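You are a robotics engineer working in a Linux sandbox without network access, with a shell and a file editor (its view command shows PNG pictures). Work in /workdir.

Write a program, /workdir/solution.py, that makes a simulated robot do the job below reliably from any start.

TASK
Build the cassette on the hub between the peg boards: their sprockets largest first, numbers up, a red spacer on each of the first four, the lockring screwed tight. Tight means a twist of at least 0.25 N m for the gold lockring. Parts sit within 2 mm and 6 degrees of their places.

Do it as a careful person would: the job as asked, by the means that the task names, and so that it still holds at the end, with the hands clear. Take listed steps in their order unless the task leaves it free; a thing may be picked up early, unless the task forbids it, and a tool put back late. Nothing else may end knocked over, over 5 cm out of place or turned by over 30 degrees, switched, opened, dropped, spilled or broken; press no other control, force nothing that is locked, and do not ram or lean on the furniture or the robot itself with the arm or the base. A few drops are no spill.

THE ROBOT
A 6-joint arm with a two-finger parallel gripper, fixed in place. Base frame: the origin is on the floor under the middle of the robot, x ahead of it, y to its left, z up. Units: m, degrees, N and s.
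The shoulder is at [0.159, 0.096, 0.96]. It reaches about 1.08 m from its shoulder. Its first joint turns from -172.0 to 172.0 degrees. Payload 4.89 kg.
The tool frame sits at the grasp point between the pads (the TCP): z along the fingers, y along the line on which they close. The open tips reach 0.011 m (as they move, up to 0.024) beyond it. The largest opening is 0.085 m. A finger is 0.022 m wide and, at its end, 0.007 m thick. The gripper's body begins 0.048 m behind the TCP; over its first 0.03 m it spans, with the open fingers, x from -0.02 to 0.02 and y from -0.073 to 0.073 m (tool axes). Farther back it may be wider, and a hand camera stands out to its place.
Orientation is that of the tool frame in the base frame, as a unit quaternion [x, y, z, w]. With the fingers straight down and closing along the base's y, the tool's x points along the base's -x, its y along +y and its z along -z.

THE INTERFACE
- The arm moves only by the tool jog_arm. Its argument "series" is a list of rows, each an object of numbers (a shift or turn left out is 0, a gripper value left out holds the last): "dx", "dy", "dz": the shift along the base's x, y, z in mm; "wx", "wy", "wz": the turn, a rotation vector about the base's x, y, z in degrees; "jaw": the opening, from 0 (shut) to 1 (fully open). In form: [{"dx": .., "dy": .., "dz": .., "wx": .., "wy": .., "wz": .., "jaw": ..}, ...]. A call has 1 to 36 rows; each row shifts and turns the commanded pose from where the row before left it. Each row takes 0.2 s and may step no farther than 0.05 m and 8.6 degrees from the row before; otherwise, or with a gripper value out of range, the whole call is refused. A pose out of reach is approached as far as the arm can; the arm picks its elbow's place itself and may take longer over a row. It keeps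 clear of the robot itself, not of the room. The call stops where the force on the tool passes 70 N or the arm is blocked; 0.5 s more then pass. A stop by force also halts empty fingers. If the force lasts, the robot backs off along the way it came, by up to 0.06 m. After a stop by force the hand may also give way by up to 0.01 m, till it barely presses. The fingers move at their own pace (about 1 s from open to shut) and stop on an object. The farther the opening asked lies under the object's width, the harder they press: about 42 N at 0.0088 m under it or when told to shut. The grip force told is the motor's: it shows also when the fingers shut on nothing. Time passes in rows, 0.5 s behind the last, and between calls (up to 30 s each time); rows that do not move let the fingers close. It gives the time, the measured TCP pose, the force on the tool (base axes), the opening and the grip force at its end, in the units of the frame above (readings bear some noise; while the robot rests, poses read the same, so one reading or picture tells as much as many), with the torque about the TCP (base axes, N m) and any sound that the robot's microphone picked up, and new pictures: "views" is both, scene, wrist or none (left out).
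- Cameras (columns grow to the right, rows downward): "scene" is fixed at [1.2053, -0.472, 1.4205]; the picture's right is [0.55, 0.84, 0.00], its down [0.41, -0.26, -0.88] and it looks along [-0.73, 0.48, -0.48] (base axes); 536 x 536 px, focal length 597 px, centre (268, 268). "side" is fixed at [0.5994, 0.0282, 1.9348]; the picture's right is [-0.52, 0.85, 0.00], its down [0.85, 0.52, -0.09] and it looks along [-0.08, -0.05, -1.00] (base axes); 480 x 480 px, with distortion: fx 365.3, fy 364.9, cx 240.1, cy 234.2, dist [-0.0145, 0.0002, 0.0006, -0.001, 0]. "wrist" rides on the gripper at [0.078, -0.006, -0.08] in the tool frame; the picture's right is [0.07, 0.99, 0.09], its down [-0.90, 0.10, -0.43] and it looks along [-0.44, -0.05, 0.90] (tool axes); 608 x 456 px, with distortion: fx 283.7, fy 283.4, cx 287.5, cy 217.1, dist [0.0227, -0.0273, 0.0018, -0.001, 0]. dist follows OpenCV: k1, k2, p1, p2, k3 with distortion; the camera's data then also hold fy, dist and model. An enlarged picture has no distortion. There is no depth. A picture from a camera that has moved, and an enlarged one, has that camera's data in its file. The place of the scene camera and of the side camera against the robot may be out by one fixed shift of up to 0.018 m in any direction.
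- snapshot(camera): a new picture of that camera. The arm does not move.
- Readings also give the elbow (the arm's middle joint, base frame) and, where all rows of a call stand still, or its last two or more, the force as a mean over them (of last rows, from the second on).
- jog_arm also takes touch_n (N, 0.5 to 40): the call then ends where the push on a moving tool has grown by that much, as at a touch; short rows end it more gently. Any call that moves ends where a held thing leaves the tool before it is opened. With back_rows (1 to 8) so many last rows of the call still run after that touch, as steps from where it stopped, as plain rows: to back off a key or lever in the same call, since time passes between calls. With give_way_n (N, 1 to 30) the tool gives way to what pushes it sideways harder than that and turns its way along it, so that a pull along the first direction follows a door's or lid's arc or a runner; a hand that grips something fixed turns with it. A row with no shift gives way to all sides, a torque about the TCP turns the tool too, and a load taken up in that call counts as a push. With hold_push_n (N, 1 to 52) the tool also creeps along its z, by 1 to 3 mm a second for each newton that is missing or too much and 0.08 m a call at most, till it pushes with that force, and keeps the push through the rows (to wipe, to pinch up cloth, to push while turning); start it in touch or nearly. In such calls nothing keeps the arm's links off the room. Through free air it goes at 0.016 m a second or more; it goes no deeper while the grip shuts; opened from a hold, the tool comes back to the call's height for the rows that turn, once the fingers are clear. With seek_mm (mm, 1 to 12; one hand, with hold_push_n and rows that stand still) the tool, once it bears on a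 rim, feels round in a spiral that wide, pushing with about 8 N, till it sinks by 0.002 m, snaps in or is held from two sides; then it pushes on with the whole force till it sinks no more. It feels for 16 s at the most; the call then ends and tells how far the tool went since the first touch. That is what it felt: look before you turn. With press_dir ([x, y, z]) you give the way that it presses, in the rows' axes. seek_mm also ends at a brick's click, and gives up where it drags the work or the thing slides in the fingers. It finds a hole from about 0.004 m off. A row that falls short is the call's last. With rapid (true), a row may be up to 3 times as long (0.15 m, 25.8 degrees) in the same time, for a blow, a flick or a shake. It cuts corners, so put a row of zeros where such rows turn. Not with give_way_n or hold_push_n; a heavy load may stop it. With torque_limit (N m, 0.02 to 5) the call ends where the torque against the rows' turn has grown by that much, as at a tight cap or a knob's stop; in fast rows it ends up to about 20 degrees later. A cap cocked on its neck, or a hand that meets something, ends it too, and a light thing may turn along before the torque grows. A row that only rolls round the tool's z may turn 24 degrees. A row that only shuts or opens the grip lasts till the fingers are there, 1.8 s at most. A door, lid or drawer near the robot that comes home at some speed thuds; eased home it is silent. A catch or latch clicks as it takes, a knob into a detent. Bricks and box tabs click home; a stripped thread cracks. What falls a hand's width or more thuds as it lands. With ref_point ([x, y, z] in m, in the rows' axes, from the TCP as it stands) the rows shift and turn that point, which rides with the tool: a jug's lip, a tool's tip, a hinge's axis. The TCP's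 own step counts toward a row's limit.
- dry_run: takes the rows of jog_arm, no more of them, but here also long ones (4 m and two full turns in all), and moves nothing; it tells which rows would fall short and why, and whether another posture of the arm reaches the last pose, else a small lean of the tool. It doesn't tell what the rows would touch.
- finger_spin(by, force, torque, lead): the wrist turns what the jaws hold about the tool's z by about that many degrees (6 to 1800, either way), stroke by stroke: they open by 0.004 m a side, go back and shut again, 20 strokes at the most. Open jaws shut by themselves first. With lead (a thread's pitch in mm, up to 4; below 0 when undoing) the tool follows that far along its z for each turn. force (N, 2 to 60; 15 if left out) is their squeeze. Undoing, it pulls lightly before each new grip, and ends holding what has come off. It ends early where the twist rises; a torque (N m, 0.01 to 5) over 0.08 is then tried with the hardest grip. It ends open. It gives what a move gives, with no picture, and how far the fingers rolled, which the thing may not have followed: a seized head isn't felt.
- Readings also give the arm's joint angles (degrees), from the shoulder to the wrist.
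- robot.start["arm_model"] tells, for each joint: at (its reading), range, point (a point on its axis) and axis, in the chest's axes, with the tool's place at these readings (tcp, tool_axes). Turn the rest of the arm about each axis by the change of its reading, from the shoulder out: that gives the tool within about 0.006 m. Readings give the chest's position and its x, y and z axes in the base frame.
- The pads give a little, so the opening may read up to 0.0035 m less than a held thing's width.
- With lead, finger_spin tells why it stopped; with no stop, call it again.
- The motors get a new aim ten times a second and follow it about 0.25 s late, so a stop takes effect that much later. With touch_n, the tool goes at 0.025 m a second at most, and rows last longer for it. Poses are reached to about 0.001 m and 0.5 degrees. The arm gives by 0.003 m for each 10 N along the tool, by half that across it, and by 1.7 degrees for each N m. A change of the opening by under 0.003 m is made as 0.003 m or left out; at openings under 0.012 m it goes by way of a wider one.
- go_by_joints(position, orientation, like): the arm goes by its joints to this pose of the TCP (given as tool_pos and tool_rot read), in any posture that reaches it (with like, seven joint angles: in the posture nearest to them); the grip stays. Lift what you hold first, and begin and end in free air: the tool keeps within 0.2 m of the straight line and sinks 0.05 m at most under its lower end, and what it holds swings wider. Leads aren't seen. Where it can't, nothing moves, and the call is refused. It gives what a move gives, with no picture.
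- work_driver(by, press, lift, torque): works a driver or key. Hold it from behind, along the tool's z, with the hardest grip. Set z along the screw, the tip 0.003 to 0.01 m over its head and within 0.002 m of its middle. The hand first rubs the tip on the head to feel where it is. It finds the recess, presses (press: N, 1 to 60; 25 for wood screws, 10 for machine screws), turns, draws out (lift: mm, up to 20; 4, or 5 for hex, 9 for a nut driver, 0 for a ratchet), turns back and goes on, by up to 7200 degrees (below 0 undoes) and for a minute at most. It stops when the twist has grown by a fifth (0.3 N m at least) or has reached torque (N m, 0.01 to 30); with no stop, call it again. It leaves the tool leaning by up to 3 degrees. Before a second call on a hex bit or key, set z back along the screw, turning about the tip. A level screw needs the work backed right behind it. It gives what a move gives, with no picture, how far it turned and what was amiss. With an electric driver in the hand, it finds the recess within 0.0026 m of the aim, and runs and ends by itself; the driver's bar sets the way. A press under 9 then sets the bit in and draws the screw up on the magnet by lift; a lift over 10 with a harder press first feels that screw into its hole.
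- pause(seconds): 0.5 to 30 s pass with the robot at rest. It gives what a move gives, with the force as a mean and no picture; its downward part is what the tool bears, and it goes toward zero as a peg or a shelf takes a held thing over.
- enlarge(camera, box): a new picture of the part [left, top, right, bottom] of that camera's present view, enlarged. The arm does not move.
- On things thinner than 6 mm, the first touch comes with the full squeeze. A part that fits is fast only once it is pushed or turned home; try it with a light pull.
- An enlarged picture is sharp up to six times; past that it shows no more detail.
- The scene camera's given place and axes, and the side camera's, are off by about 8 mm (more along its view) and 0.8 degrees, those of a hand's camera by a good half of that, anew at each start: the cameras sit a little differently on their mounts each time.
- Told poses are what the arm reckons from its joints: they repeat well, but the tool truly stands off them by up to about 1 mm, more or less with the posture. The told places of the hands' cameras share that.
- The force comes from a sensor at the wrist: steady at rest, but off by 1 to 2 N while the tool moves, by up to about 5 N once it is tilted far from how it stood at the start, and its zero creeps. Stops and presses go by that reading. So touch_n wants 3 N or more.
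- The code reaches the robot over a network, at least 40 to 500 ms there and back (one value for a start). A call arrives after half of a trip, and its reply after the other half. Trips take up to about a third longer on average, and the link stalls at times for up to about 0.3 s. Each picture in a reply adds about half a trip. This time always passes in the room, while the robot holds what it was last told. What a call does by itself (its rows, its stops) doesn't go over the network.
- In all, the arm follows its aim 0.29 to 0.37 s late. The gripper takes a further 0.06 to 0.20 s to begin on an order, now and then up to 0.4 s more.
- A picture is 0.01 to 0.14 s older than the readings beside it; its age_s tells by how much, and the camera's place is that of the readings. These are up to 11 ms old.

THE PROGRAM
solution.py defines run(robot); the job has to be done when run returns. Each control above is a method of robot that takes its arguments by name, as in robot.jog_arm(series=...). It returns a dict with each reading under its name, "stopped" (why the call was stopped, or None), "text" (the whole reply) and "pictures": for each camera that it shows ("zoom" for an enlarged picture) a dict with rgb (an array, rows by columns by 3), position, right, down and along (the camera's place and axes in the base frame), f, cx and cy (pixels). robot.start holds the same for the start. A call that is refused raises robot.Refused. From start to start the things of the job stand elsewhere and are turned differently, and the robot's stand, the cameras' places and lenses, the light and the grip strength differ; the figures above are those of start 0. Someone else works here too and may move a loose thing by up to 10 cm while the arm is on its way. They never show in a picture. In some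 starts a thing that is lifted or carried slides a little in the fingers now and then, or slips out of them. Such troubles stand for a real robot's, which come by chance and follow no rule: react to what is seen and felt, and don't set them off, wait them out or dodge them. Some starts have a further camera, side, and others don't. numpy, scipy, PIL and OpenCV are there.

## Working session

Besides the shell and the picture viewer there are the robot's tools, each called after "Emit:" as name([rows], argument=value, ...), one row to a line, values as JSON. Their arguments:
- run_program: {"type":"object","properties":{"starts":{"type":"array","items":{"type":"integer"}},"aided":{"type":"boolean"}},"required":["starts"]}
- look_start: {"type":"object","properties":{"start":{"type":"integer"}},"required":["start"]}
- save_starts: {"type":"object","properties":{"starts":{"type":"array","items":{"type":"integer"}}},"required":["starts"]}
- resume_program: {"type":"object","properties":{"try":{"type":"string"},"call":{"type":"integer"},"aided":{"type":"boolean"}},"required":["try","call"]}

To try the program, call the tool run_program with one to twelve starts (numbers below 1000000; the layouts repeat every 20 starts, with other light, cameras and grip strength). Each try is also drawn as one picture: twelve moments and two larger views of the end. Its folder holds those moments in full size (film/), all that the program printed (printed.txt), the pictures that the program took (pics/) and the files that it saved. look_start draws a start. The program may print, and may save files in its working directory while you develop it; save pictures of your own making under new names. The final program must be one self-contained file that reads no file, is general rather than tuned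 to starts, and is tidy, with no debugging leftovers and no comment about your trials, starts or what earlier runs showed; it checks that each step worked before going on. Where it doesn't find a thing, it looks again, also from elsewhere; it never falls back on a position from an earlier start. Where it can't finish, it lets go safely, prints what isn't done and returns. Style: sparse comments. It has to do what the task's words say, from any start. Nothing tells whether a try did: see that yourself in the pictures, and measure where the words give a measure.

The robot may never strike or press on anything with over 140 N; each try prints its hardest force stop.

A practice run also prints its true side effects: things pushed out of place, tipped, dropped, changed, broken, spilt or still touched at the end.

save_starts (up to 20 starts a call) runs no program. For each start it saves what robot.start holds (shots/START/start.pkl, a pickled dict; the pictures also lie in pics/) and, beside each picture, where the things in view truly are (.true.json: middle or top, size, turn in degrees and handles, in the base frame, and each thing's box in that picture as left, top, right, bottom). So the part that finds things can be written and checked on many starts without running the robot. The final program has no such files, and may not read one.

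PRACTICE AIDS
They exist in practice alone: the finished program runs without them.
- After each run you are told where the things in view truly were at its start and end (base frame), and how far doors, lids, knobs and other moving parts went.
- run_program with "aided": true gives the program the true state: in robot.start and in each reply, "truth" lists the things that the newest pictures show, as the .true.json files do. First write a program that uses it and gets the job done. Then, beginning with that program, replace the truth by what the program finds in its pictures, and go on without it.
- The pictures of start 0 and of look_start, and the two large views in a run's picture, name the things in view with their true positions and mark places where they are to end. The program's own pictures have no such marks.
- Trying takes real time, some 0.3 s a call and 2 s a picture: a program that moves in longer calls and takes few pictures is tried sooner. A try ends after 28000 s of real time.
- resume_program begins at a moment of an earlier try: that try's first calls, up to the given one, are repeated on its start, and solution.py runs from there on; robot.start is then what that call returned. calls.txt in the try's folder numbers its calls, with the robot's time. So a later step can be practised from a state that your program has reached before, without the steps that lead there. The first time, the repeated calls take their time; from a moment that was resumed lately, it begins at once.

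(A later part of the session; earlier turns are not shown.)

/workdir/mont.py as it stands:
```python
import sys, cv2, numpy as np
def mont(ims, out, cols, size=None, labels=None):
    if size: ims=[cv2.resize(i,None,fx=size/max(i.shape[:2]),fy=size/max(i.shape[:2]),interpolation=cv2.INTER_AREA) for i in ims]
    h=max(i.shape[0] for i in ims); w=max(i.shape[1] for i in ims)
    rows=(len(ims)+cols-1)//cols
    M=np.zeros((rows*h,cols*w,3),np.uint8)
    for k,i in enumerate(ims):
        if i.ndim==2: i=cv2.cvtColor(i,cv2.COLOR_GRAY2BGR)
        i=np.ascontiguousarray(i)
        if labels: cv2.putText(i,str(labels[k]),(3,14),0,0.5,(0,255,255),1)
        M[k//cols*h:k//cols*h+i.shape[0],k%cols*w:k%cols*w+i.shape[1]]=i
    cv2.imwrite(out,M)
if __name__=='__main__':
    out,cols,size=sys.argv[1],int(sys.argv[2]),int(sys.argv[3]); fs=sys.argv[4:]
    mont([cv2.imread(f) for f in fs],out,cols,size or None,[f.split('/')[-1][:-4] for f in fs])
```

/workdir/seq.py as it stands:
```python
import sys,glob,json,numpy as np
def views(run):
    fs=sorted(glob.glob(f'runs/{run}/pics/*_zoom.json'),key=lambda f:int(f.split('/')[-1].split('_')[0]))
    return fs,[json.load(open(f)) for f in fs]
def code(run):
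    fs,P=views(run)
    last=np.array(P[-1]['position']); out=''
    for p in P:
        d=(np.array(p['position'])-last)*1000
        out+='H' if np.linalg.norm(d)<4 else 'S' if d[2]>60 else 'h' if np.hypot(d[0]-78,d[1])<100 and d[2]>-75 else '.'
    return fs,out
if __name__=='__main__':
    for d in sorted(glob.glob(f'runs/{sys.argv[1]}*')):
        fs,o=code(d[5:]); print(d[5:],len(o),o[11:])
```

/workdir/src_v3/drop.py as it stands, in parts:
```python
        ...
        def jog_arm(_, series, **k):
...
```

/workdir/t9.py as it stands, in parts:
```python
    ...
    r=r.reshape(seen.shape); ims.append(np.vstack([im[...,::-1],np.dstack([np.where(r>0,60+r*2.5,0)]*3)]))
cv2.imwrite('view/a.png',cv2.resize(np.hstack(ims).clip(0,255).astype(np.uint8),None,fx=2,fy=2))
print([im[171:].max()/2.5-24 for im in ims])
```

Emit:
run_program(starts=[76,77,78,79,80,81,82,83,84,85,88,91])

```text
start 76: the program ran to its end; ended at 718 s after 288 calls; force stops 0; side effects: none; picture: runs/028_start76/film.png
truly, at the start (base frame, m): twenty-one tooth sprocket middle [0.742, 0.076, 0.924], turned -78.0 degrees; red cassette spacer middle [0.65, -0.02, 0.899], turned -85.0 degrees; nineteen tooth sprocket middle [0.764, -0.051, 0.898], turned -70.0 degrees; red cassette spacer middle [0.662, -0.091, 0.899], turned 93.0 degrees; seventeen tooth sprocket middle [0.68, -0.437, 0.898], turned 108.0 degrees; red cassette spacer middle [0.581, -0.409, 0.899], turned -92.0 degrees; fifteen tooth sprocket middle [0.685, -0.557, 0.924], turned -81.0 degrees; red cassette spacer middle [0.578, -0.483, 0.899], turned -87.0 degrees; thirteen tooth sprocket middle [0.637, 0.06, 0.898], turned 110.0 degrees; eleven tooth sprocket middle [0.578, -0.557, 0.9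], turned 111.0 degrees; gold lockring middle [0.579, -0.193, 0.885], turned 74.0 degrees
truly, at the end (base frame, m): twenty-one tooth sprocket middle [0.69, -0.234, 0.952], turned -88.0 degrees; red cassette spacer middle [0.689, -0.234, 0.964], turned -84.0 degrees; nineteen tooth sprocket middle [0.689, -0.234, 0.957], turned -89.0 degrees; red cassette spacer middle [0.689, -0.234, 0.969], turned 93.0 degrees; seventeen tooth sprocket middle [0.689, -0.234, 0.962], turned 110.0 degrees; red cassette spacer middle [0.689, -0.234, 0.954], turned -92.0 degrees; fifteen tooth sprocket middle [0.689, -0.234, 0.967], turned -89.0 degrees; red cassette spacer middle [0.689, -0.234, 0.959], turned -85.0 degrees; thirteen tooth sprocket middle [0.69, -0.234, 0.972], turned 111.0 degrees; eleven tooth sprocket middle [0.689, -0.234, 0.975], turned 111.0 degrees; gold lockring middle [0.689, -0.234, 0.979], turned 148.0 degrees; greasy chain middle [0.861, -0.3, 0.884], turned -179.0 degrees; greasy cog middle [0.858, -0.17, 0.882], turned -159.0 degrees; peg board middle [0.701, -0.005, 0.902], turned -81.0 degrees; peg board middle [0.63, -0.488, 0.902], turned -90.0 degrees; greasy cog middle [0.856, -0.07, 0.883], turned -179.0 degrees
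truly, parts that move: rim gauge arm turns from 0 (shut) to 60 (open) degrees: 60 at the start, 60 to 60 on the way, 60 at the end; spares top drawer slides from 0 (shut) to 420 (open) mm: 0 at the start, 0 to 0 on the way, 0 at the end
The cassette is built and its lockring tightened to 0.33 N m.

start 77: the program ran to its end; ended at 732 s after 309 calls; force stops 0; side effects: none; picture: runs/028_start77/film.png
truly, at the start (base frame, m): twenty-one tooth sprocket middle [0.657, -0.318, 0.94], turned 131.0 degrees; red cassette spacer middle [0.452, 0.147, 0.913], turned 100.0 degrees; nineteen tooth sprocket middle [0.57, 0.116, 0.912], turned -132.0 degrees; red cassette spacer middle [0.466, 0.072, 0.913], turned 80.0 degrees; seventeen tooth sprocket middle [0.548, 0.254, 0.94], turned -109.0 degrees; red cassette spacer middle [0.566, -0.14, 0.913], turned 104.0 degrees; fifteen tooth sprocket middle [0.67, -0.182, 0.912], turned 102.0 degrees; red cassette spacer middle [0.555, -0.219, 0.913], turned 99.0 degrees; thirteen tooth sprocket middle [0.442, 0.231, 0.912], turned -59.0 degrees; eleven tooth sprocket middle [0.548, -0.303, 0.914], turned 69.0 degrees; gold lockring middle [0.51, -0.078, 0.898], turned -172.0 degrees; peg board middle [0.509, 0.164, 0.916], turned -81.0 degrees; rim gauge arm middle [0.742, 0.311, 1.028], turned to 60.0 degrees (shut 0.0, open 60.0)
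truly, at the end (base frame, m): twenty-one tooth sprocket middle [0.595, -0.037, 0.969], turned 122.0 degrees; red cassette spacer middle [0.595, -0.037, 0.983], turned 104.0 degrees; nineteen tooth sprocket middle [0.595, -0.037, 0.975], turned -118.0 degrees; red cassette spacer middle [0.595, -0.037, 0.988], turned -11.0 degrees; seventeen tooth sprocket middle [0.595, -0.037, 0.98], turned -118.0 degrees; red cassette spacer middle [0.595, -0.037, 0.972], turned 105.0 degrees; fifteen tooth sprocket middle [0.595, -0.037, 0.985], turned 122.0 degrees; red cassette spacer middle [0.595, -0.037, 0.977], turned 102.0 degrees; thirteen tooth sprocket middle [0.595, -0.037, 0.991], turned -38.0 degrees; eleven tooth sprocket middle [0.595, -0.037, 0.994], turned 82.0 degrees; gold lockring middle [0.595, -0.037, 0.999], turned 82.0 degrees; peg board middle [0.507, 0.163, 0.916], turned -80.0 degrees; peg board middle [0.613, -0.23, 0.916], turned -97.0 degrees; greasy cog middle [0.749, 0.058, 0.895], turned -148.0 degrees; greasy cog middle [0.727, 0.155, 0.895], turned 12.0 degrees; greasy chain middle [0.819, -0.057, 0.897], turned -162.0 degrees
truly, parts that move: rim gauge arm turns from 0 (shut) to 60 (open) degrees: 60 at the start, 60 to 60 on the way, 60 at the end; bare wheel turns from 0 (shut) to 360 (open) degrees: -0 at the start, -0 to -0 on the way, -0 at the end; spares top drawer slides from 0 (shut) to 420 (open) mm: 0 at the start, 0 to 0 on the way, 0 at the end
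The cassette is built and its lockring tightened to 0.33 N m.

start 78: the program ran to its end; ended at 692 s after 297 calls; force stops 0; side effects: none; picture: runs/028_start78/film.png
truly, at the start (base frame, m): twenty-one tooth sprocket middle [0.597, 0.136, 0.931], turned -65.0 degrees; red cassette spacer middle [0.526, 0.032, 0.906], turned 105.0 degrees; nineteen tooth sprocket middle [0.667, -0.455, 0.931], turned -94.0 degrees; red cassette spacer middle [0.562, -0.468, 0.906], turned 108.0 degrees; seventeen tooth sprocket middle [0.637, 0.018, 0.905], turned 95.0 degrees; red cassette spacer middle [0.55, -0.042, 0.906], turned 99.0 degrees; fifteen tooth sprocket middle [0.658, -0.329, 0.905], turned 123.0 degrees; red cassette spacer middle [0.56, -0.383, 0.906], turned -53.0 degrees; thirteen tooth sprocket middle [0.498, 0.103, 0.905], turned 123.0 degrees; eleven tooth sprocket middle [0.553, -0.309, 0.907], turned -76.0 degrees; gold lockring middle [0.531, -0.211, 0.892], turned 40.0 degrees; rim gauge arm middle [0.801, 0.132, 1.022], turned to 60.0 degrees (shut 0.0, open 60.0); peg board middle [0.574, 0.052, 0.909], turned -70.0 degrees; bare wheel middle [0.921, 0.238, 1.224], turned to -0.0 degrees (shut 0.0, open 360.0); greasy cog middle [0.833, -0.002, 0.89], turned -166.0 degrees; greasy cog middle [0.73, -0.133, 0.89], turned -136.0 degrees
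truly, at the end (base frame, m): twenty-one tooth sprocket middle [0.622, -0.201, 0.96], turned -83.0 degrees; red cassette spacer middle [0.622, -0.201, 0.972], turned 105.0 degrees; nineteen tooth sprocket middle [0.622, -0.201, 0.965], turned -123.0 degrees; red cassette spacer middle [0.622, -0.201, 0.967], turned 104.0 degrees; seventeen tooth sprocket middle [0.622, -0.201, 0.97], turned 116.0 degrees; red cassette spacer middle [0.623, -0.201, 0.977], turned 100.0 degrees; fifteen tooth sprocket middle [0.622, -0.201, 0.975], turned 117.0 degrees; red cassette spacer middle [0.623, -0.201, 0.962], turned -44.0 degrees; thirteen tooth sprocket middle [0.623, -0.201, 0.98], turned 117.0 degrees; eleven tooth sprocket middle [0.623, -0.201, 0.983], turned -83.0 degrees; gold lockring middle [0.623, -0.201, 0.988], turned 39.0 degrees; greasy cog middle [0.73, -0.133, 0.89], turned -136.0 degrees; peg board middle [0.609, -0.384, 0.909], turned -86.0 degrees; peg board middle [0.57, 0.046, 0.909], turned -71.0 degrees; greasy chain middle [0.843, -0.274, 0.892], turned 148.0 degrees; bare chain middle [0.82, -0.419, 0.892], turned -103.0 degrees
truly, parts that move: rim gauge arm turns from 0 (shut) to 60 (open) degrees: 60 at the start, 60 to 60 on the way, 60 at the end; bare wheel turns from 0 (shut) to 360 (open) degrees: -0 at the start, -0 to -0 on the way, -0 at the end; spares top drawer slides from 0 (shut) to 420 (open) mm: 71 at the start, 71 to 71 on the way, 71 at the end
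The cassette is built and its lockring tightened to 0.33 N m.

start 79: the program ran to its end; ended at 716 s after 279 calls; force stops 0; side effects: none; picture: runs/028_start79/film.png
truly, at the start (base frame, m): twenty-one tooth sprocket middle [0.714, -0.091, 0.928], turned -136.0 degrees; red cassette spacer middle [0.593, -0.144, 0.902], turned -106.0 degrees; nineteen tooth sprocket middle [0.551, -0.674, 0.928], turned 116.0 degrees; red cassette spacer middle [0.447, -0.671, 0.902], turned -88.0 degrees; seventeen tooth sprocket middle [0.683, -0.217, 0.901], turned 112.0 degrees; red cassette spacer middle [0.454, -0.515, 0.902], turned -92.0 degrees; fifteen tooth sprocket middle [0.556, -0.543, 0.901], turned 105.0 degrees; red cassette spacer middle [0.446, -0.589, 0.902], turned -102.0 degrees; thirteen tooth sprocket middle [0.613, -0.066, 0.901], turned 91.0 degrees; eleven tooth sprocket middle [0.576, -0.212, 0.903], turned 50.0 degrees; gold lockring middle [0.488, -0.42, 0.888], turned 133.0 degrees; peg board middle [0.645, -0.153, 0.906], turned -106.0 degrees
truly, at the end (base frame, m): twenty-one tooth sprocket middle [0.589, -0.373, 0.956], turned -144.0 degrees; red cassette spacer middle [0.589, -0.373, 0.974], turned -105.0 degrees; nineteen tooth sprocket middle [0.589, -0.373, 0.961], turned 96.0 degrees; red cassette spacer middle [0.589, -0.373, 0.964], turned -87.0 degrees; seventeen tooth sprocket middle [0.589, -0.373, 0.966], turned 96.0 degrees; red cassette spacer middle [0.589, -0.373, 0.959], turned -105.0 degrees; fifteen tooth sprocket middle [0.589, -0.373, 0.971], turned 95.0 degrees; red cassette spacer middle [0.589, -0.373, 0.969], turned -105.0 degrees; thirteen tooth sprocket middle [0.589,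 -0.373, 0.976], turned 96.0 degrees; eleven tooth sprocket middle [0.589, -0.373, 0.98], turned 55.0 degrees; gold lockring middle [0.589, -0.373, 0.984], turned -65.0 degrees; greasy chain middle [0.699, -0.477, 0.887], turned 106.0 degrees; peg board middle [0.503, -0.595, 0.906], turned -92.0 degrees; peg board middle [0.645, -0.15, 0.906], turned -105.0 degrees; greasy cog middle [0.805, -0.375, 0.886], turned -177.0 degrees; greasy cog middle [0.793, -0.26, 0.885], turned 166.0 degrees
truly, parts that move: rim gauge arm turns from 0 (shut) to 60 (open) degrees: 60 at the start, 60 to 60 on the way, 60 at the end; rim gauge feeler slides from 0 (shut) to 6 (open) mm: -0 at the start, -0 to -0 on the way, -0 at the end; spares top drawer slides from 0 (shut) to 420 (open) mm: 53.1 at the start, 53.1 to 53.1 on the way, 53.1 at the end; spares fourth drawer slides from 0 (shut) to 420 (open) mm: 70.3 at the start, 70.3 to 70.3 on the way, 70.3 at the end
The cassette is built and its lockring tightened to 0.33 N m.

start 80: the program ran to its end; ended at 705 s after 289 calls; force stops 0; side effects: none; picture: runs/028_start80/film.png
truly, at the start (base frame, m): twenty-one tooth sprocket middle [0.629, 0.256, 0.932], turned -96.0 degrees; red cassette spacer middle [0.532, 0.153, 0.906], turned 89.0 degrees; nineteen tooth sprocket middle [0.742, -0.341, 0.932], turned -68.0 degrees; red cassette spacer middle [0.547, 0.078, 0.906], turned 75.0 degrees; seventeen tooth sprocket middle [0.647, 0.129, 0.905], turned 91.0 degrees; red cassette spacer middle [0.631, -0.356, 0.906], turned -80.0 degrees; fifteen tooth sprocket middle [0.714, -0.21, 0.905], turned -76.0 degrees; red cassette spacer middle [0.619, -0.27, 0.906], turned -81.0 degrees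; thirteen tooth sprocket middle [0.521, 0.237, 0.905], turned -87.0 degrees; eleven tooth sprocket middle [0.607, -0.197, 0.907], turned 112.0 degrees; gold lockring middle [0.56, -0.078, 0.891], turned -121.0 degrees
truly, at the end (base frame, m): twenty-one tooth sprocket middle [0.675, -0.019, 0.961], turned -120.0 degrees; red cassette spacer middle [0.674, -0.019, 0.975], turned 89.0 degrees; nineteen tooth sprocket middle [0.674, -0.019, 0.967], turned -81.0 degrees; red cassette spacer middle [0.675, -0.019, 0.98], turned 75.0 degrees; seventeen tooth sprocket middle [0.675, -0.019, 0.972], turned 118.0 degrees; red cassette spacer middle [0.674, -0.019, 0.964], turned -77.0 degrees; fifteen tooth sprocket middle [0.675, -0.019, 0.977], turned -83.0 degrees; red cassette spacer middle [0.675, -0.019, 0.969], turned -79.0 degrees; thirteen tooth sprocket middle [0.675, -0.019, 0.982], turned -81.0 degrees; eleven tooth sprocket middle [0.674, -0.019, 0.986], turned 119.0 degrees; gold lockring middle [0.675, -0.019, 0.991], turned -121.0 degrees; peg board middle [0.587, 0.17, 0.909], turned -81.0 degrees; greasy cog middle [0.833, 0.066, 0.889], turned -151.0 degrees; peg board middle [0.673, -0.272, 0.909], turned -81.0 degrees; greasy chain middle [0.873, -0.083, 0.891], turned -11.0 degrees; greasy cog middle [0.818, 0.165, 0.889], turned -171.0 degrees
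truly, parts that move: rim gauge arm turns from 0 (shut) to 60 (open) degrees: 60 at the start, 60 to 60 on the way, 60 at the end; bare wheel turns from 0 (shut) to 360 (open) degrees: -0 at the start, -0 to -0 on the way, -0 at the end; spares fourth drawer slides from 0 (shut) to 420 (open) mm: 0 at the start, 0 to 0 on the way, 0 at the end; hub bearing slides from 0 (shut) to 7 (open) mm: 0 at the start, 0 to 0 on the way, 0 at the end
The cassette is built and its lockring tightened to 0.33 N m.

start 81: the program ran to its end; ended at 755 s after 295 calls; force stops 0; side effects: none; picture: runs/028_start81/film.png
truly, at the start (base frame, m): twenty-one tooth sprocket middle [0.686, -0.038, 0.928], turned 77.0 degrees; red cassette spacer middle [0.504, -0.632, 0.902], turned 76.0 degrees; nineteen tooth sprocket middle [0.612, -0.64, 0.928], turned 80.0 degrees; red cassette spacer middle [0.557, -0.195, 0.902], turned -86.0 degrees; seventeen tooth sprocket middle [0.63, -0.509, 0.901], turned 103.0 degrees; red cassette spacer middle [0.522, -0.472, 0.902], turned -110.0 degrees; fifteen tooth sprocket middle [0.669, -0.17, 0.901], turned 93.0 degrees; red cassette spacer middle [0.517, -0.544, 0.902], turned -99.0 degrees; thirteen tooth sprocket middle [0.574, -0.032, 0.901], turned -94.0 degrees; eleven tooth sprocket middle [0.566, -0.114, 0.903], turned -94.0 degrees; gold lockring middle [0.516, -0.335, 0.887], turned 176.0 degrees; peg board middle [0.622, -0.115, 0.905], turned -96.0 degrees
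truly, at the end (base frame, m): twenty-one tooth sprocket middle [0.63, -0.315, 0.958], turned 64.0 degrees; red cassette spacer middle [0.63, -0.315, 0.966], turned 74.0 degrees; nineteen tooth sprocket middle [0.63, -0.315, 0.963], turned 64.0 degrees; red cassette spacer middle [0.63, -0.315, 0.976], turned -84.0 degrees; seventeen tooth sprocket middle [0.63, -0.315, 0.968], turned 104.0 degrees; red cassette spacer middle [0.63, -0.315, 0.96], turned -106.0 degrees; fifteen tooth sprocket middle [0.63, -0.315, 0.974], turned 104.0 degrees; red cassette spacer middle [0.63, -0.315, 0.971], turned -101.0 degrees; thirteen tooth sprocket middle [0.63, -0.315, 0.979], turned -96.0 degrees; eleven tooth sprocket middle [0.63, -0.315, 0.983], turned -96.0 degrees; gold lockring middle [0.63, -0.315, 0.987], turned 129.0 degrees; peg board middle [0.619, -0.115, 0.905], turned -95.0 degrees; greasy chain middle [0.792, -0.402, 0.886], turned -6.0 degrees; greasy cog middle [0.805, -0.272, 0.884], turned 14.0 degrees; peg board middle [0.568, -0.558, 0.905], turned -96.0 degrees; greasy cog middle [0.815, -0.173, 0.884], turned 174.0 degrees
truly, parts that move: rim gauge arm turns from 0 (shut) to 60 (open) degrees: 60 at the start, 60 to 60 on the way, 60 at the end; bare wheel turns from 0 (shut) to 360 (open) degrees: -0 at the start, -0 to -0 on the way, -0 at the end; hub bearing slides from 0 (shut) to 7 (open) mm: 0 at the start, 0 to 0 on the way, 0 at the end
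The cassette is built and its lockring tightened to 0.33 N m.

start 82: the program ran to its end; ended at 740 s after 278 calls; force stops 0; side effects: none; picture: runs/028_start82/film.png
truly, at the start (base frame, m): twenty-one tooth sprocket middle [0.723, -0.432, 0.918], turned 78.0 degrees; red cassette spacer middle [0.563, 0.055, 0.893], turned -80.0 degrees; nineteen tooth sprocket middle [0.688, 0.092, 0.918], turned -97.0 degrees; red cassette spacer middle [0.541, -0.018, 0.893], turned 99.0 degrees; seventeen tooth sprocket middle [0.692, -0.308, 0.892], turned -92.0 degrees; red cassette spacer middle [0.586, -0.305, 0.893], turned -91.0 degrees; fifteen tooth sprocket middle [0.644, -0.025, 0.892], turned 116.0 degrees; red cassette spacer middle [0.619, -0.453, 0.893], turned -96.0 degrees; thirteen tooth sprocket middle [0.59, 0.13, 0.892], turned -101.0 degrees; eleven tooth sprocket middle [0.606, -0.38, 0.894], turned 115.0 degrees; gold lockring middle [0.573, -0.144, 0.879], turned 152.0 degrees; peg board middle [0.615, 0.043, 0.896], turned -109.0 degrees
truly, at the end (base frame, m): twenty-one tooth sprocket middle [0.674, -0.187, 0.946], turned 79.0 degrees; red cassette spacer middle [0.674, -0.186, 0.959], turned -79.0 degrees; nineteen tooth sprocket middle [0.674, -0.186, 0.951], turned -121.0 degrees; red cassette spacer middle [0.674, -0.186, 0.964], turned 99.0 degrees; seventeen tooth sprocket middle [0.674, -0.186, 0.956], turned -121.0 degrees; red cassette spacer middle [0.674, -0.186, 0.949], turned -91.0 degrees; fifteen tooth sprocket middle [0.674, -0.186, 0.961], turned 119.0 degrees; red cassette spacer middle [0.674, -0.186, 0.954], turned -104.0 degrees; thirteen tooth sprocket middle [0.674, -0.187,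 0.966], turned -121.0 degrees; eleven tooth sprocket middle [0.674, -0.186, 0.97], turned 119.0 degrees; gold lockring middle [0.674, -0.186, 0.974], turned 152.0 degrees; peg board middle [0.655, -0.37, 0.896], turned -77.0 degrees; peg board middle [0.613, 0.039, 0.896], turned -110.0 degrees; greasy cog middle [0.831, -0.098, 0.876], turned -150.0 degrees; greasy chain middle [0.853, -0.226, 0.878], turned 10.0 degrees; greasy cog middle [0.814, 0.0, 0.876], turned -170.0 degrees
truly, parts that move: rim gauge arm turns from 0 (shut) to 60 (open) degrees: 60 at the start, 60 to 60 on the way, 60 at the end; spares top drawer slides from 0 (shut) to 420 (open) mm: 0 at the start, 0 to 0 on the way, 0 at the end
The cassette is built and its lockring tightened to 0.33 N m.

start 83: the program ran to its end; ended at 696 s after 288 calls; force stops 0; side effects: none; picture: runs/028_start83/film.png
truly, at the start (base frame, m): twenty-one tooth sprocket middle [0.555, 0.046, 0.925], turned 102.0 degrees; red cassette spacer middle [0.447, -0.034, 0.899], turned -98.0 degrees; nineteen tooth sprocket middle [0.569, -0.517, 0.925], turned -105.0 degrees; red cassette spacer middle [0.445, -0.103, 0.899], turned 101.0 degrees; seventeen tooth sprocket middle [0.549, -0.083, 0.899], turned -82.0 degrees; red cassette spacer middle [0.474, -0.545, 0.899], turned -67.0 degrees; fifteen tooth sprocket middle [0.54, -0.398, 0.899], turned -83.0 degrees; red cassette spacer middle [0.455, -0.468, 0.899], turned -103.0 degrees; thirteen tooth sprocket middle [0.45, 0.045, 0.899], turned -81.0 degrees; eleven tooth sprocket middle [0.436, -0.389, 0.9], turned 109.0 degrees; gold lockring middle [0.405, -0.241, 0.886], turned -112.0 degrees; peg board middle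 [0.498, -0.027, 0.903], turned -91.0 degrees; rim gauge arm middle [0.747, 0.027, 1.016], turned to 60.0 degrees (shut 0.0, open 60.0); greasy cog middle [0.696, -0.12, 0.884], turned 179.0 degrees; bare wheel middle [0.882, 0.115, 1.217], turned to -0.0 degrees (shut 0.0, open 360.0)
truly, at the end (base frame, m): twenty-one tooth sprocket middle [0.522, -0.276, 0.952], turned 108.0 degrees; red cassette spacer middle [0.522, -0.276, 0.965], turned -102.0 degrees; nineteen tooth sprocket middle [0.522, -0.276, 0.957], turned -92.0 degrees; red cassette spacer middle [0.522, -0.276, 0.97], turned 105.0 degrees; seventeen tooth sprocket middle [0.522, -0.276, 0.963], turned -92.0 degrees; red cassette spacer middle [0.522, -0.276, 0.96], turned -70.0 degrees; fifteen tooth sprocket middle [0.522, -0.276, 0.968], turned -92.0 degrees; red cassette spacer middle [0.522, -0.276, 0.955], turned -107.0 degrees; thirteen tooth sprocket middle [0.522, -0.276, 0.973], turned -92.0 degrees; eleven tooth sprocket middle [0.522, -0.276, 0.976], turned 108.0 degrees; gold lockring middle [0.522, -0.276, 0.98], turned 139.0 degrees; peg board middle [0.503, -0.46, 0.903], turned -76.0 degrees; greasy chain middle [0.69, -0.35, 0.885], turned 179.0 degrees; greasy cog middle [0.693, -0.22, 0.883], turned -161.0 degrees; peg board middle [0.501, -0.03, 0.903], turned -92.0 degrees; greasy cog middle [0.696, -0.12, 0.884], turned 179.0 degrees
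truly, parts that move: rim gauge arm turns from 0 (shut) to 60 (open) degrees: 60 at the start, 60 to 60 on the way, 60 at the end; bare wheel turns from 0 (shut) to 360 (open) degrees: -0 at the start, -0 to -0 on the way, -0 at the end; spares fourth drawer slides from 0 (shut) to 420 (open) mm: 44.1 at the start, 44.1 to 44.1 on the way, 44.1 at the end
The cassette is built and its lockring tightened to 0.33 N m.

start 84: the program ran to its end; ended at 809 s after 295 calls; force stops 0; side effects: none; picture: runs/028_start84/film.png
truly, at the start (base frame, m): twenty-one tooth sprocket middle [0.552, -0.542, 0.936], turned 96.0 degrees; red cassette spacer middle [0.517, 0.039, 0.909], turned -100.0 degrees; nineteen tooth sprocket middle [0.619, 0.124, 0.936], turned 69.0 degrees; red cassette spacer middle [0.519, -0.041, 0.909], turned -93.0 degrees; seventeen tooth sprocket middle [0.584, -0.419, 0.909], turned 100.0 degrees; red cassette spacer middle [0.494, -0.366, 0.909], turned 72.0 degrees; fifteen tooth sprocket middle [0.628, -0.004, 0.909], turned -108.0 degrees; red cassette spacer middle [0.446, -0.517, 0.909], turned -105.0 degrees; thirteen tooth sprocket middle [0.518, 0.125, 0.909], turned -80.0 degrees; eleven tooth sprocket middle [0.472, -0.436, 0.91], turned 72.0 degrees; gold lockring middle [0.498, -0.257, 0.895], turned 177.0 degrees; peg board middle [0.57, 0.047, 0.913], turned -89.0 degrees; rim gauge arm middle [0.818, 0.071, 1.025], turned to 60.0 degrees (shut 0.0, open 60.0)
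truly, at the end (base frame, m): twenty-one tooth sprocket middle [0.577, -0.219, 0.965], turned 106.0 degrees; red cassette spacer middle [0.577, -0.219, 0.978], turned -105.0 degrees; nineteen tooth sprocket middle [0.577, -0.219, 0.97], turned 66.0 degrees; red cassette spacer middle [0.577, -0.219, 0.983], turned -94.0 degrees; seventeen tooth sprocket middle [0.577, -0.219, 0.975], turned 105.0 degrees; red cassette spacer middle [0.577, -0.219, 0.967], turned 77.0 degrees; fifteen tooth sprocket middle [0.577, -0.219, 0.98], turned -95.0 degrees; red cassette spacer middle [0.577, -0.219, 0.972], turned -105.0 degrees; thirteen tooth sprocket middle [0.577, -0.219, 0.986], turned -94.0 degrees; eleven tooth sprocket middle [0.577, -0.219, 0.989], turned 66.0 degrees; gold lockring middle [0.577, -0.219, 0.994], turned 142.0 degrees; greasy cog middle [0.751, -0.173, 0.892], turned -164.0 degrees; peg board middle [0.52, -0.456, 0.913], turned -106.0 degrees; peg board middle [0.571, 0.045, 0.913], turned -88.0 degrees; greasy chain middle [0.765, -0.348, 0.894], turned 168.0 degrees; greasy cog middle [0.759, -0.073, 0.892], turned -4.0 degrees
truly, parts that move: rim gauge arm turns from 0 (shut) to 60 (open) degrees: 60 at the start, 60 to 60 on the way, 60 at the end; ultrasonic bath start key slides from 0 (shut) to 3 (open) mm: -0 at the start, -0 to -0 on the way, -0 at the end; bare wheel turns from 0 (shut) to 360 (open) degrees: -0 at the start, -0 to -0 on the way, -0 at the end; spares fourth drawer slides from 0 (shut) to 420 (open) mm: 54 at the start, 54 to 54 on the way, 54 at the end
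The cassette is built and its lockring tightened to 0.33 N m.

start 85: the program ran to its end; ended at 1214 s after 448 calls; force stops 0; side effects: none; picture: runs/028_start85/film.png
truly, at the start (base frame, m): twenty-one tooth sprocket middle [0.797, -0.444, 0.937], turned -89.0 degrees; red cassette spacer middle [0.627, 0.003, 0.912], turned 90.0 degrees; nineteen tooth sprocket middle [0.718, 0.161, 0.937], turned -112.0 degrees; red cassette spacer middle [0.693, -0.424, 0.912], turned -81.0 degrees; seventeen tooth sprocket middle [0.73, 0.036, 0.911], turned -98.0 degrees; red cassette spacer middle [0.714, -0.269, 0.912], turned -113.0 degrees; fifteen tooth sprocket middle [0.818, -0.315, 0.911], turned 108.0 degrees; red cassette spacer middle [0.708, -0.345, 0.912], turned -87.0 degrees; thirteen tooth sprocket middle [0.618, 0.154, 0.911], turned -89.0 degrees; eleven tooth sprocket middle [0.625, 0.079, 0.913], turned -93.0 degrees; gold lockring middle [0.659, -0.111, 0.898], turned 110.0 degrees
truly, at the end (base frame, m): twenty-one tooth sprocket middle [0.735, -0.118, 0.966], turned -81.0 degrees; red cassette spacer middle [0.735, -0.118, 0.984], turned 90.0 degrees; nineteen tooth sprocket middle [0.735, -0.118, 0.971], turned -121.0 degrees; red cassette spacer middle [0.735, -0.118, 0.973], turned -74.0 degrees; seventeen tooth sprocket middle [0.735, -0.118, 0.976], turned -121.0 degrees; red cassette spacer middle [0.735, -0.118, 0.968], turned -111.0 degrees; fifteen tooth sprocket middle [0.735, -0.118, 0.981], turned 118.0 degrees; red cassette spacer middle [0.735, -0.118, 0.978], turned -87.0 degrees; thirteen tooth sprocket middle [0.735, -0.118, 0.986], turned -82.0 degrees; eleven tooth sprocket middle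 [0.735, -0.118, 0.99], turned -121.0 degrees; gold lockring middle [0.735, -0.118, 0.994], turned 106.0 degrees; peg board middle [0.675, 0.085, 0.915], turned -86.0 degrees; greasy cog middle [0.893, -0.032, 0.895], turned -151.0 degrees; greasy chain middle [0.914, -0.16, 0.897], turned -171.0 degrees; peg board middle [0.759, -0.36, 0.915], turned -99.0 degrees; greasy cog middle [0.877, 0.067, 0.895], turned -171.0 degrees
truly, parts that move: rim gauge arm turns from 0 (shut) to 60 (open) degrees: 60 at the start, 60 to 60 on the way, 60 at the end; hub bearing slides from 0 (shut) to 8 (open) mm: 0 at the start, 0 to 0 on the way, 0 at the end; spares top drawer slides from 0 (shut) to 420 (open) mm: 0 at the start, 0 to 0 on the way, 0 at the end; spares fourth drawer slides from 0 (shut) to 420 (open) mm: 0 at the start, 0 to 0 on the way, 0 at the end
The cassette is built and its lockring tightened to 0.33 N m.

start 88: the program ran to its end; ended at 696 s after 314 calls; force stops 0; side effects: none; picture: runs/028_start88/film.png
truly, at the start (base frame, m): twenty-one tooth sprocket middle [0.593, 0.223, 0.937], turned -110.0 degrees; red cassette spacer middle [0.484, 0.142, 0.911], turned -95.0 degrees; nineteen tooth sprocket middle [0.666, -0.322, 0.937], turned -103.0 degrees; red cassette spacer middle [0.485, 0.062, 0.911], turned 115.0 degrees; seventeen tooth sprocket middle [0.594, 0.093, 0.91], turned -80.0 degrees; red cassette spacer middle [0.532, -0.182, 0.911], turned -75.0 degrees; fifteen tooth sprocket middle [0.636, -0.192, 0.91], turned 116.0 degrees; red cassette spacer middle [0.55, -0.261, 0.911], turned 75.0 degrees; thirteen tooth sprocket middle [0.485, 0.217, 0.91], turned 57.0 degrees; eleven tooth sprocket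 middle [0.564, -0.338, 0.912], turned 125.0 degrees; gold lockring middle [0.484, -0.041, 0.896], turned 140.0 degrees; peg board middle [0.598, -0.253, 0.914], turned -78.0 degrees
truly, at the end (base frame, m): twenty-one tooth sprocket middle [0.613, -0.067, 0.966], turned -121.0 degrees; red cassette spacer middle [0.613, -0.067, 0.979], turned -96.0 degrees; nineteen tooth sprocket middle [0.613, -0.067, 0.971], turned -121.0 degrees; red cassette spacer middle [0.613, -0.067, 0.984], turned 23.0 degrees; seventeen tooth sprocket middle [0.613, -0.067, 0.976], turned -82.0 degrees; red cassette spacer middle [0.613, -0.067, 0.968], turned -75.0 degrees; fifteen tooth sprocket middle [0.613, -0.067, 0.981], turned 118.0 degrees; red cassette spacer middle [0.613, -0.067, 0.974], turned 75.0 degrees; thirteen tooth sprocket middle [0.613, -0.067, 0.987], turned 38.0 degrees; eleven tooth sprocket middle [0.613, -0.067, 0.99], turned 119.0 degrees; gold lockring middle [0.613, -0.067, 0.995], turned -96.0 degrees; peg board middle [0.601, -0.254, 0.914], turned -78.0 degrees; peg board middle [0.539, 0.143, 0.914], turned -90.0 degrees; greasy cog middle [0.772, 0.018, 0.893], turned -151.0 degrees; greasy chain middle [0.792, -0.11, 0.895], turned -171.0 degrees; greasy cog middle [0.757, 0.117, 0.894], turned -171.0 degrees
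truly, parts that move: rim gauge arm turns from 0 (shut) to 60 (open) degrees: 60 at the start, 60 to 60 on the way, 60 at the end; rim gauge feeler slides from 0 (shut) to 6 (open) mm: -0 at the start, -0 to -0 on the way, -0 at the end; spares top drawer slides from 0 (shut) to 420 (open) mm: 0 at the start, 0 to 0 on the way, 0 at the end
The cassette is built and its lockring tightened to 0.33 N m.

start 91: the program ran to its end; ended at 670 s after 288 calls; force stops 0; side effects: none; picture: runs/028_start91/film.png
truly, at the start (base frame, m): twenty-one tooth sprocket middle [0.513, -0.048, 0.921], turned 97.0 degrees; red cassette spacer middle [0.413, -0.125, 0.896], turned 95.0 degrees; nineteen tooth sprocket middle [0.515, -0.172, 0.895], turned -92.0 degrees; red cassette spacer middle [0.41, -0.203, 0.896], turned 101.0 degrees; seventeen tooth sprocket middle [0.507, -0.466, 0.895], turned -85.0 degrees; red cassette spacer middle [0.428, -0.604, 0.896], turned -93.0 degrees; fifteen tooth sprocket middle [0.528, -0.583, 0.921], turned -64.0 degrees; red cassette spacer middle [0.41, -0.522, 0.896], turned 116.0 degrees; thirteen tooth sprocket middle [0.407, -0.053, 0.895], turned 98.0 degrees; eleven tooth sprocket middle [0.4, -0.451, 0.897], turned 90.0 degrees; gold lockring middle [0.399, -0.348, 0.882], turned 179.0 degrees; rim gauge arm middle [0.74, -0.02, 1.012], turned to 60.0 degrees (shut 0.0, open 60.0); peg board middle [0.462, -0.122, 0.899], turned -88.0 degrees; bare wheel middle [0.881, 0.059, 1.214], turned to -0.0 degrees (shut 0.0, open 360.0)
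truly, at the end (base frame, m): twenty-one tooth sprocket middle [0.493, -0.306, 0.949], turned 105.0 degrees; red cassette spacer middle [0.494, -0.305, 0.962], turned 99.0 degrees; nineteen tooth sprocket middle [0.493, -0.305, 0.954], turned -96.0 degrees; red cassette spacer middle [0.493, -0.306, 0.966], turned 104.0 degrees; seventeen tooth sprocket middle [0.493, -0.305, 0.959], turned -55.0 degrees; red cassette spacer middle [0.493, -0.306, 0.951], turned -95.0 degrees; fifteen tooth sprocket middle [0.494, -0.306, 0.964], turned -55.0 degrees; red cassette spacer middle [0.493, -0.305, 0.956], turned 114.0 degrees; thirteen tooth sprocket middle [0.494, -0.305, 0.969], turned 104.0 degrees; eleven tooth sprocket middle [0.493, -0.306, 0.972], turned 106.0 degrees; gold lockring middle [0.493, -0.305, 0.977], turned -71.0 degrees; peg board middle [0.463, -0.125, 0.899], turned -89.0 degrees; peg board middle [0.463, -0.521, 0.899], turned -81.0 degrees; greasy chain middle [0.636, -0.427, 0.881], turned 38.0 degrees; greasy cog middle [0.668, -0.262, 0.88], turned -166.0 degrees; greasy cog middle [0.678, -0.163, 0.88], turned 174.0 degrees
truly, parts that move: rim gauge arm turns from 0 (shut) to 60 (open) degrees: 60 at the start, 60 to 60 on the way, 60 at the end; bare wheel turns from 0 (shut) to 360 (open) degrees: -0 at the start, -0 to -0 on the way, -0 at the end; spares top drawer slides from 0 (shut) to 420 (open) mm: 0 at the start, 0 to 0 on the way, 0 at the end
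The cassette is built and its lockring tightened to 0.33 N m.
```

```bash
cd /workdir; cp solution.py final_b.py; python3 seq.py 028; for s in 76 77 78 79 80 81 82 83 84 85 88 91; do echo $s $(grep -B1 spin runs/028_start$s/calls.txt | grep -v '^--' | tr '\n' ';'); done; tail -22 runs/025_start62/log.txt | cut -c1-200
```

```text
028_start76 96 hhSSSSSSSSSSSSSSS...hhH...hhH...hhH...hhH...hhH...hhH...hhH...hhH...hhH...hhH...hhHHH
028_start77 99 SSSSSSSSSSSSS...hhH...hhH...hhH...hhH...hhH...hhH...hhH...hhHhhhhH...hhhhH...hhH...hhHHH
028_start78 94 SSSSSSSSSSSSSSS...hhH...hhH...hhH...hhH...hhH...hhH...hhH...hhH...hhH...hhH...hhHHH
028_start79 92 SSSSSSSSSSSSS...hhH...hhH...hhH...hhH...hhH...hhH...hhH...hhH...hhH...hhH...hhHHH
028_start80 95 hSSSSSSSSSSSSS...hhH...hhH...hhH...hhH...hhH...hhH...hhH...hhH...hhH...hhhhH...hhHHH
028_start81 96 hSSSSSSSSSSSSSSSS...hhH...hhH...hhH...hhH...hhH...hhH...hhH...hhH...hhH...hhH...hhHHH
028_start82 94 SSSSSSSSSSSSSSS...hhH...hhH...hhH...hhH...hhH...hhH...hhH...hhH...hhH...hhH...hhHHH
028_start83 95 hSSSSSSSSSSSSSSS...hhH...hhH...hhH...hhH...hhH...hhH...hhH...hhH...hhH...hhH...hhHHH
028_start84 99 hSSSSSSSSSSSSS...hhH...hhH...hhH...hhH...hhH...hhH...hhH...hhH...hhH...hhhhhhhhH...hhHHH
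028_start85 155 SSSSSSSSSSSSSS...hhH...hhH...hhH...hhH...hhH...hhH...hhH...hhH...hhH...hhhhhhhhhhhhH...HhhSS...S..........HhhSSSSSSSSSSSSSSSSS.....HhhSS...hhHHH
028_start88 100 SSSSSSSSSSSSSS...hhH...hhH...hhhhH...hhH...hhH...hhH...hhH...hhHhhhhH...hhH...hhH...hhHHH
028_start91 94 hSSSSSSSSSSSSSS...hhH...hhH...hhH...hhH...hhH...hhH...hhH...hhH...hhH...hhH...hhHHH
76 272 589.5 s jog_arm;273 658.7 s finger_spin;283 679.0 s jog_arm;284 708.8 s finger_spin;
77 292 614.6 s jog_arm;293 684.7 s finger_spin;304 705.8 s jog_arm;305 722.5 s finger_spin;
78 282 560.0 s jog_arm;283 627.7 s finger_spin;292 646.1 s jog_arm;293 684.8 s finger_spin;
79 264 588.2 s jog_arm;265 657.7 s finger_spin;274 677.0 s jog_arm;275 706.8 s finger_spin;
80 272 589.0 s jog_arm;273 660.3 s finger_spin;284 683.6 s jog_arm;285 697.3 s finger_spin;
81 278 638.8 s jog_arm;279 709.1 s finger_spin;290 732.0 s jog_arm;291 746.9 s finger_spin;
82 263 619.3 s jog_arm;264 698.7 s finger_spin;273 714.6 s jog_arm;274 730.9 s finger_spin;
83 272 579.8 s jog_arm;273 648.1 s finger_spin;283 669.3 s jog_arm;284 686.1 s finger_spin;
84 278 691.8 s jog_arm;279 761.8 s finger_spin;290 785.4 s jog_arm;291 799.6 s finger_spin;
85 433 1099.9 s jog_arm;434 1170.5 s finger_spin;443 1190.5 s jog_arm;444 1206.0 s finger_spin;
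88 298 567.0 s jog_arm;299 636.9 s finger_spin;309 656.9 s jog_arm;310 687.3 s finger_spin;
91 272 544.8 s jog_arm;273 614.1 s finger_spin;283 634.4 s jog_arm;284 661.5 s finger_spin;
   #view 88 t=595.1
lockring seen 0.87 [ 572.75 -143.2   887.28] off [-0.18 -0.18  0.25] tilt 0.10 yaw -0.03 True
 at [ 0.37 -0.08 -0.07] [-0.6 -0.4  0. ] room 9.11
 shut 37.20 expect 37.29 [-0.81 -0.27  0.2 ] 28.80
   #view 89 t=605.4
 hand 0.73 [-0.12  0.15  0.  ] [0.02 0.04 0.01] w 37.20 vs hub [-100.58   42.48  -70.91] 0.11 F [-0.38 -0.05 -1.17]
   #view 90 t=609.5
 hand 0.74 [ 0.03 -0.01 -0.04] [ 0.03 -0.03 -0.04] w 37.20 vs hub [ 0.02 -0.52 33.56] 0.08 F [-0.7  -0.31 -0.12]
   #view 91 t=615.1
 hand 0.85 [0.05 0.03 0.17] [0.05 0.17 0.  ] w 37.20 vs hub [-0.14 -0.09 12.99] 0.24 F [-1.    1.07 -1.24]
 down -6.07 [-0.23  0.17  2.4 ] [-1.3  0.9  3.2]
   #view 92 t=622.2
lockring seen 0.87 [ 673.63 -186.03  984.96] off [-0.09 -0.17  2.91] tilt 0.16 yaw -0.18 True
 seat [-0.09 -0.17  2.91] 0.16 0.07
 at [0.32 0.06 0.12] [-0.6 -0.6 -0.4] room 8.71
   NOTE 634.40 stopped in row 4: the force on the tool changed by as much as was asked; the commanded pose now lies on the row's line, as far along as the tool got
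   NOTE 711.70 stopped: the twist at the wrist rose to the torque asked for
 spin fingers rolled: 992.0 | strokes: 8 | stopped: the twist at the wrist rose to the torque asked for [ 673.3 -185.9 1001.3] 11.30
   #view 93 t=715.3
lockring seen 0.81 [ 673.63 -185.86  982.4 ] off [ 0.01  0.17 -2.56] tilt 0.25 yaw -0.19 True
 seat [-0.09  0.01  0.35] 0.25 0.06
DONE lockring
```

```bash
cd /workdir && grep spin runs/025_start62/calls.txt; cat > solution.py <<'EOF'
def run(robot):
    print(robot.start["text"])
    robot.jog_arm(series=[{"dx": 0.0}] * 2, views="wrist")
EOF
```

```text
272 711.7 s finger_spin
```

Emit:
resume_program(try="028_start82", call=264)

```text
start 82: the program ran to its end; ended at 700 s after 1 calls; force stops 0; side effects: the hand isn't clear of cassette lock; picture: runs/029_start82/film.png
truly, at the start (base frame, m): twenty-one tooth sprocket middle [0.723, -0.432, 0.918], turned 78.0 degrees; red cassette spacer middle [0.563, 0.055, 0.893], turned -80.0 degrees; nineteen tooth sprocket middle [0.688, 0.092, 0.918], turned -97.0 degrees; red cassette spacer middle [0.541, -0.018, 0.893], turned 99.0 degrees; seventeen tooth sprocket middle [0.692, -0.308, 0.892], turned -92.0 degrees; red cassette spacer middle [0.586, -0.305, 0.893], turned -91.0 degrees; fifteen tooth sprocket middle [0.644, -0.025, 0.892], turned 116.0 degrees; red cassette spacer middle [0.619, -0.453, 0.893], turned -96.0 degrees; thirteen tooth sprocket middle [0.59, 0.13, 0.892], turned -101.0 degrees; eleven tooth sprocket middle [0.606, -0.38, 0.894], turned 115.0 degrees; gold lockring middle [0.573, -0.144, 0.879], turned 152.0 degrees; peg board middle [0.615, 0.043, 0.896], turned -109.0 degrees
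truly, at the end (base frame, m): twenty-one tooth sprocket middle [0.674, -0.187, 0.946], turned 79.0 degrees; red cassette spacer middle [0.674, -0.186, 0.958], turned -79.0 degrees; nineteen tooth sprocket middle [0.674, -0.186, 0.951], turned -121.0 degrees; red cassette spacer middle [0.674, -0.186, 0.963], turned 99.0 degrees; seventeen tooth sprocket middle [0.674, -0.186, 0.956], turned -121.0 degrees; red cassette spacer middle [0.674, -0.186, 0.949], turned -91.0 degrees; fifteen tooth sprocket middle [0.674, -0.186, 0.961], turned 119.0 degrees; red cassette spacer middle [0.674, -0.186, 0.954], turned -104.0 degrees; thirteen tooth sprocket middle [0.674, -0.187, 0.966], turned -121.0 degrees; eleven tooth sprocket middle [0.674, -0.186, 0.969], turned 119.0 degrees; gold lockring middle [0.674, -0.186, 0.974], turned -123.0 degrees; greasy cog middle [0.831, -0.098, 0.876], turned -150.0 degrees; greasy chain middle [0.853, -0.226, 0.878], turned 10.0 degrees; peg board middle [0.655, -0.37, 0.896], turned -77.0 degrees; greasy cog middle [0.814, 0.0, 0.876], turned -170.0 degrees; peg board middle [0.613, 0.039, 0.896], turned -110.0 degrees
truly, parts that move: rim gauge arm turns from 0 (shut) to 60 (open) degrees: 60 at the start, 60 to 60 on the way, 60 at the end; spares top drawer slides from 0 (shut) to 420 (open) mm: 0 at the start, 0 to 0 on the way, 0 at the end
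time_s: 698.7
tool_pos: [0.6739, -0.1866, 1.0009]
tool_rot: [0.587, 0.809, -0.001, 0.004]
contact_force: [0.2, 0.0, -0.3]
mean force: [0.01, -0.17, -0.35]
torque: [-0.01, 0.04, -0.01]
grip_width: 0.0556
grasp_force: 0.0
joint angles: [-28.9, 20.8, 0.0, 86.3, 107.6, 90.1, 42.9]
elbow: [0.195, -0.067, 1.3569]
chest position: [0.0001, -0.0002, 0.9602]
chest axes: [[1.0, 0.0, 0.0], [0.0, 1.0, 0.0], [0.0, 0.0, 1.0]]
fingers rolled: 1028.0
strokes: 8
```

```bash
cd /workdir && cat > solution.py <<'EOF'
def run(robot):
    print(robot.start["text"])
    robot.jog_arm(series=[{"dz": -1.0}, {"dz": -1.0}, {"dx": 0.0}], views="wrist")
    r = robot.jog_arm(series=[{"jaw": 0.0}, {"dx": 0.0}, {"dx": 0.0}], views="wrist")
    for k in range(46):
        print(r["joint angles"][-1], r["torque"], r["mean force"], r["grip_width"], r["tool_pos"])
        if abs(r["torque"][2]) > 0.34:
            break
        r = robot.jog_arm(series=[{"wz": -3.0}, {"dx": 0.0}, {"dx": 0.0}])
    robot.jog_arm(series=[{"jaw": 0.6}, {"dx": 0.0}, {"dz": 20.0}], views="wrist")
EOF
```

```text
(no output)
```

Emit:
resume_program(try="025_start62", call=272)

```text
start 62: the program ran to its end; ended at 720 s after 4 calls; force stops 0; side effects: none; picture: runs/030_start62/film.png
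truly, at the start (base frame, m): twenty-one tooth sprocket middle [0.723, -0.432, 0.918], turned 78.0 degrees; red cassette spacer middle [0.563, 0.055, 0.893], turned -80.0 degrees; nineteen tooth sprocket middle [0.688, 0.092, 0.918], turned -97.0 degrees; red cassette spacer middle [0.541, -0.018, 0.893], turned 99.0 degrees; seventeen tooth sprocket middle [0.692, -0.308, 0.892], turned -92.0 degrees; red cassette spacer middle [0.586, -0.305, 0.893], turned -91.0 degrees; fifteen tooth sprocket middle [0.644, -0.025, 0.892], turned 116.0 degrees; red cassette spacer middle [0.619, -0.453, 0.893], turned -96.0 degrees; thirteen tooth sprocket middle [0.59, 0.13, 0.892], turned -101.0 degrees; eleven tooth sprocket middle [0.606, -0.38, 0.894], turned 115.0 degrees; gold lockring middle [0.573, -0.144, 0.879], turned 152.0 degrees
truly, at the end (base frame, m): twenty-one tooth sprocket middle [0.674, -0.187, 0.946], turned 79.0 degrees; red cassette spacer middle [0.674, -0.187, 0.963], turned -78.0 degrees; nineteen tooth sprocket middle [0.674, -0.186, 0.951], turned -121.0 degrees; red cassette spacer middle [0.674, -0.186, 0.958], turned 102.0 degrees; seventeen tooth sprocket middle [0.674, -0.186, 0.956], turned -121.0 degrees; red cassette spacer middle [0.674, -0.187, 0.949], turned -92.0 degrees; fifteen tooth sprocket middle [0.674, -0.187, 0.961], turned 119.0 degrees; red cassette spacer middle [0.674, -0.186, 0.954], turned -99.0 degrees; thirteen tooth sprocket middle [0.674, -0.186, 0.966], turned -120.0 degrees; eleven tooth sprocket middle [0.674, -0.186, 0.969], turned 120.0 degrees; gold lockring middle [0.674, -0.186, 0.974], turned -84.0 degrees; greasy cog middle [0.831, -0.098, 0.876], turned -150.0 degrees; greasy chain middle [0.853,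 -0.226, 0.878], turned 10.0 degrees; peg board middle [0.655, -0.37, 0.896], turned -77.0 degrees; greasy cog middle [0.814, 0.0, 0.876], turned -170.0 degrees; peg board middle [0.612, 0.04, 0.896], turned -110.0 degrees
truly, parts that move: rim gauge arm turns from 0 (shut) to 60 (open) degrees: 60 at the start, 60 to 60 on the way, 60 at the end; hub bearing slides from 0 (shut) to 7 (open) mm: 0 at the start, 0 to 0 on the way, 0 at the end; spares top drawer slides from 0 (shut) to 420 (open) mm: 0 at the start, 0 to 0 on the way, 0 at the end
time_s: 711.7
tool_pos: [0.6732, -0.1859, 1.0013]
tool_rot: [0.345, 0.938, 0.004, 0.006]
contact_force: [-1.0, 0.1, -0.5]
mean force: [-1.0, 0.11, -0.41]
torque: [-0.05, -0.15, -0.01]
grip_width: 0.0552
grasp_force: 0.1
joint angles: [-29.1, 20.5, 0.0, 86.6, 107.8, 89.5, 11.3]
elbow: [0.194, -0.066, 1.358]
chest position: [-0.0002, 0.0, 0.9599]
chest axes: [[1.0, 0.0, 0.0], [0.0, 1.0, 0.0], [0.0, 0.0, 1.0]]
fingers rolled: 992.0
strokes: 8
stopped: the twist at the wrist rose to the torque asked for
11.3 [-0.03, -0.11, 0.01] [-0.8, 0.04, -0.75] 0.0361 [0.6732, -0.1858, 0.9995]
13.2 [0.04, -0.17, 0.53] [-1.02, -0.89, 0.03] 0.0363 [0.6733, -0.1858, 0.9995]
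```

```bash
cd /workdir && cat > solution.py <<'EOF'
def run(robot):
    print(robot.start["text"])
    r = robot.jog_arm(series=[{"jaw": 0.0}, {"dx": 0.0}, {"dx": 0.0}], views="wrist")
    for k in range(46):
        print(r["joint angles"][-1], r["torque"], r["mean force"], r["grip_width"], r["tool_pos"])
        if abs(r["torque"][2]) > 0.3:
            break
        r = robot.jog_arm(series=[{"wz": -1.0}, {"dx": 0.0}, {"dx": 0.0}])
    robot.jog_arm(series=[{"jaw": 0.6}, {"dx": 0.0}, {"dz": 20.0}], views="wrist")
EOF
python3 - <<'EOF'
from seq import *
import subprocess
fs,o=code('028_start85'); i=o.index('hhhhhhhhhhhh'); j=i+13
idx=[i+1,i+5,i+9,i+11,i+12, j+2,j+6,j+8,j+10,j+11, j+12,j+14,j+16,j+18,j+20,j+21, j+25,j+41,j+42,j+45,j+46,j+50,j+52,len(fs)-1]
subprocess.run(['python3','mont.py','view/a.png','6','320']+[fs[k][:-5]+'.png' for k in idx])
EOF
```

```text
(no output)
```

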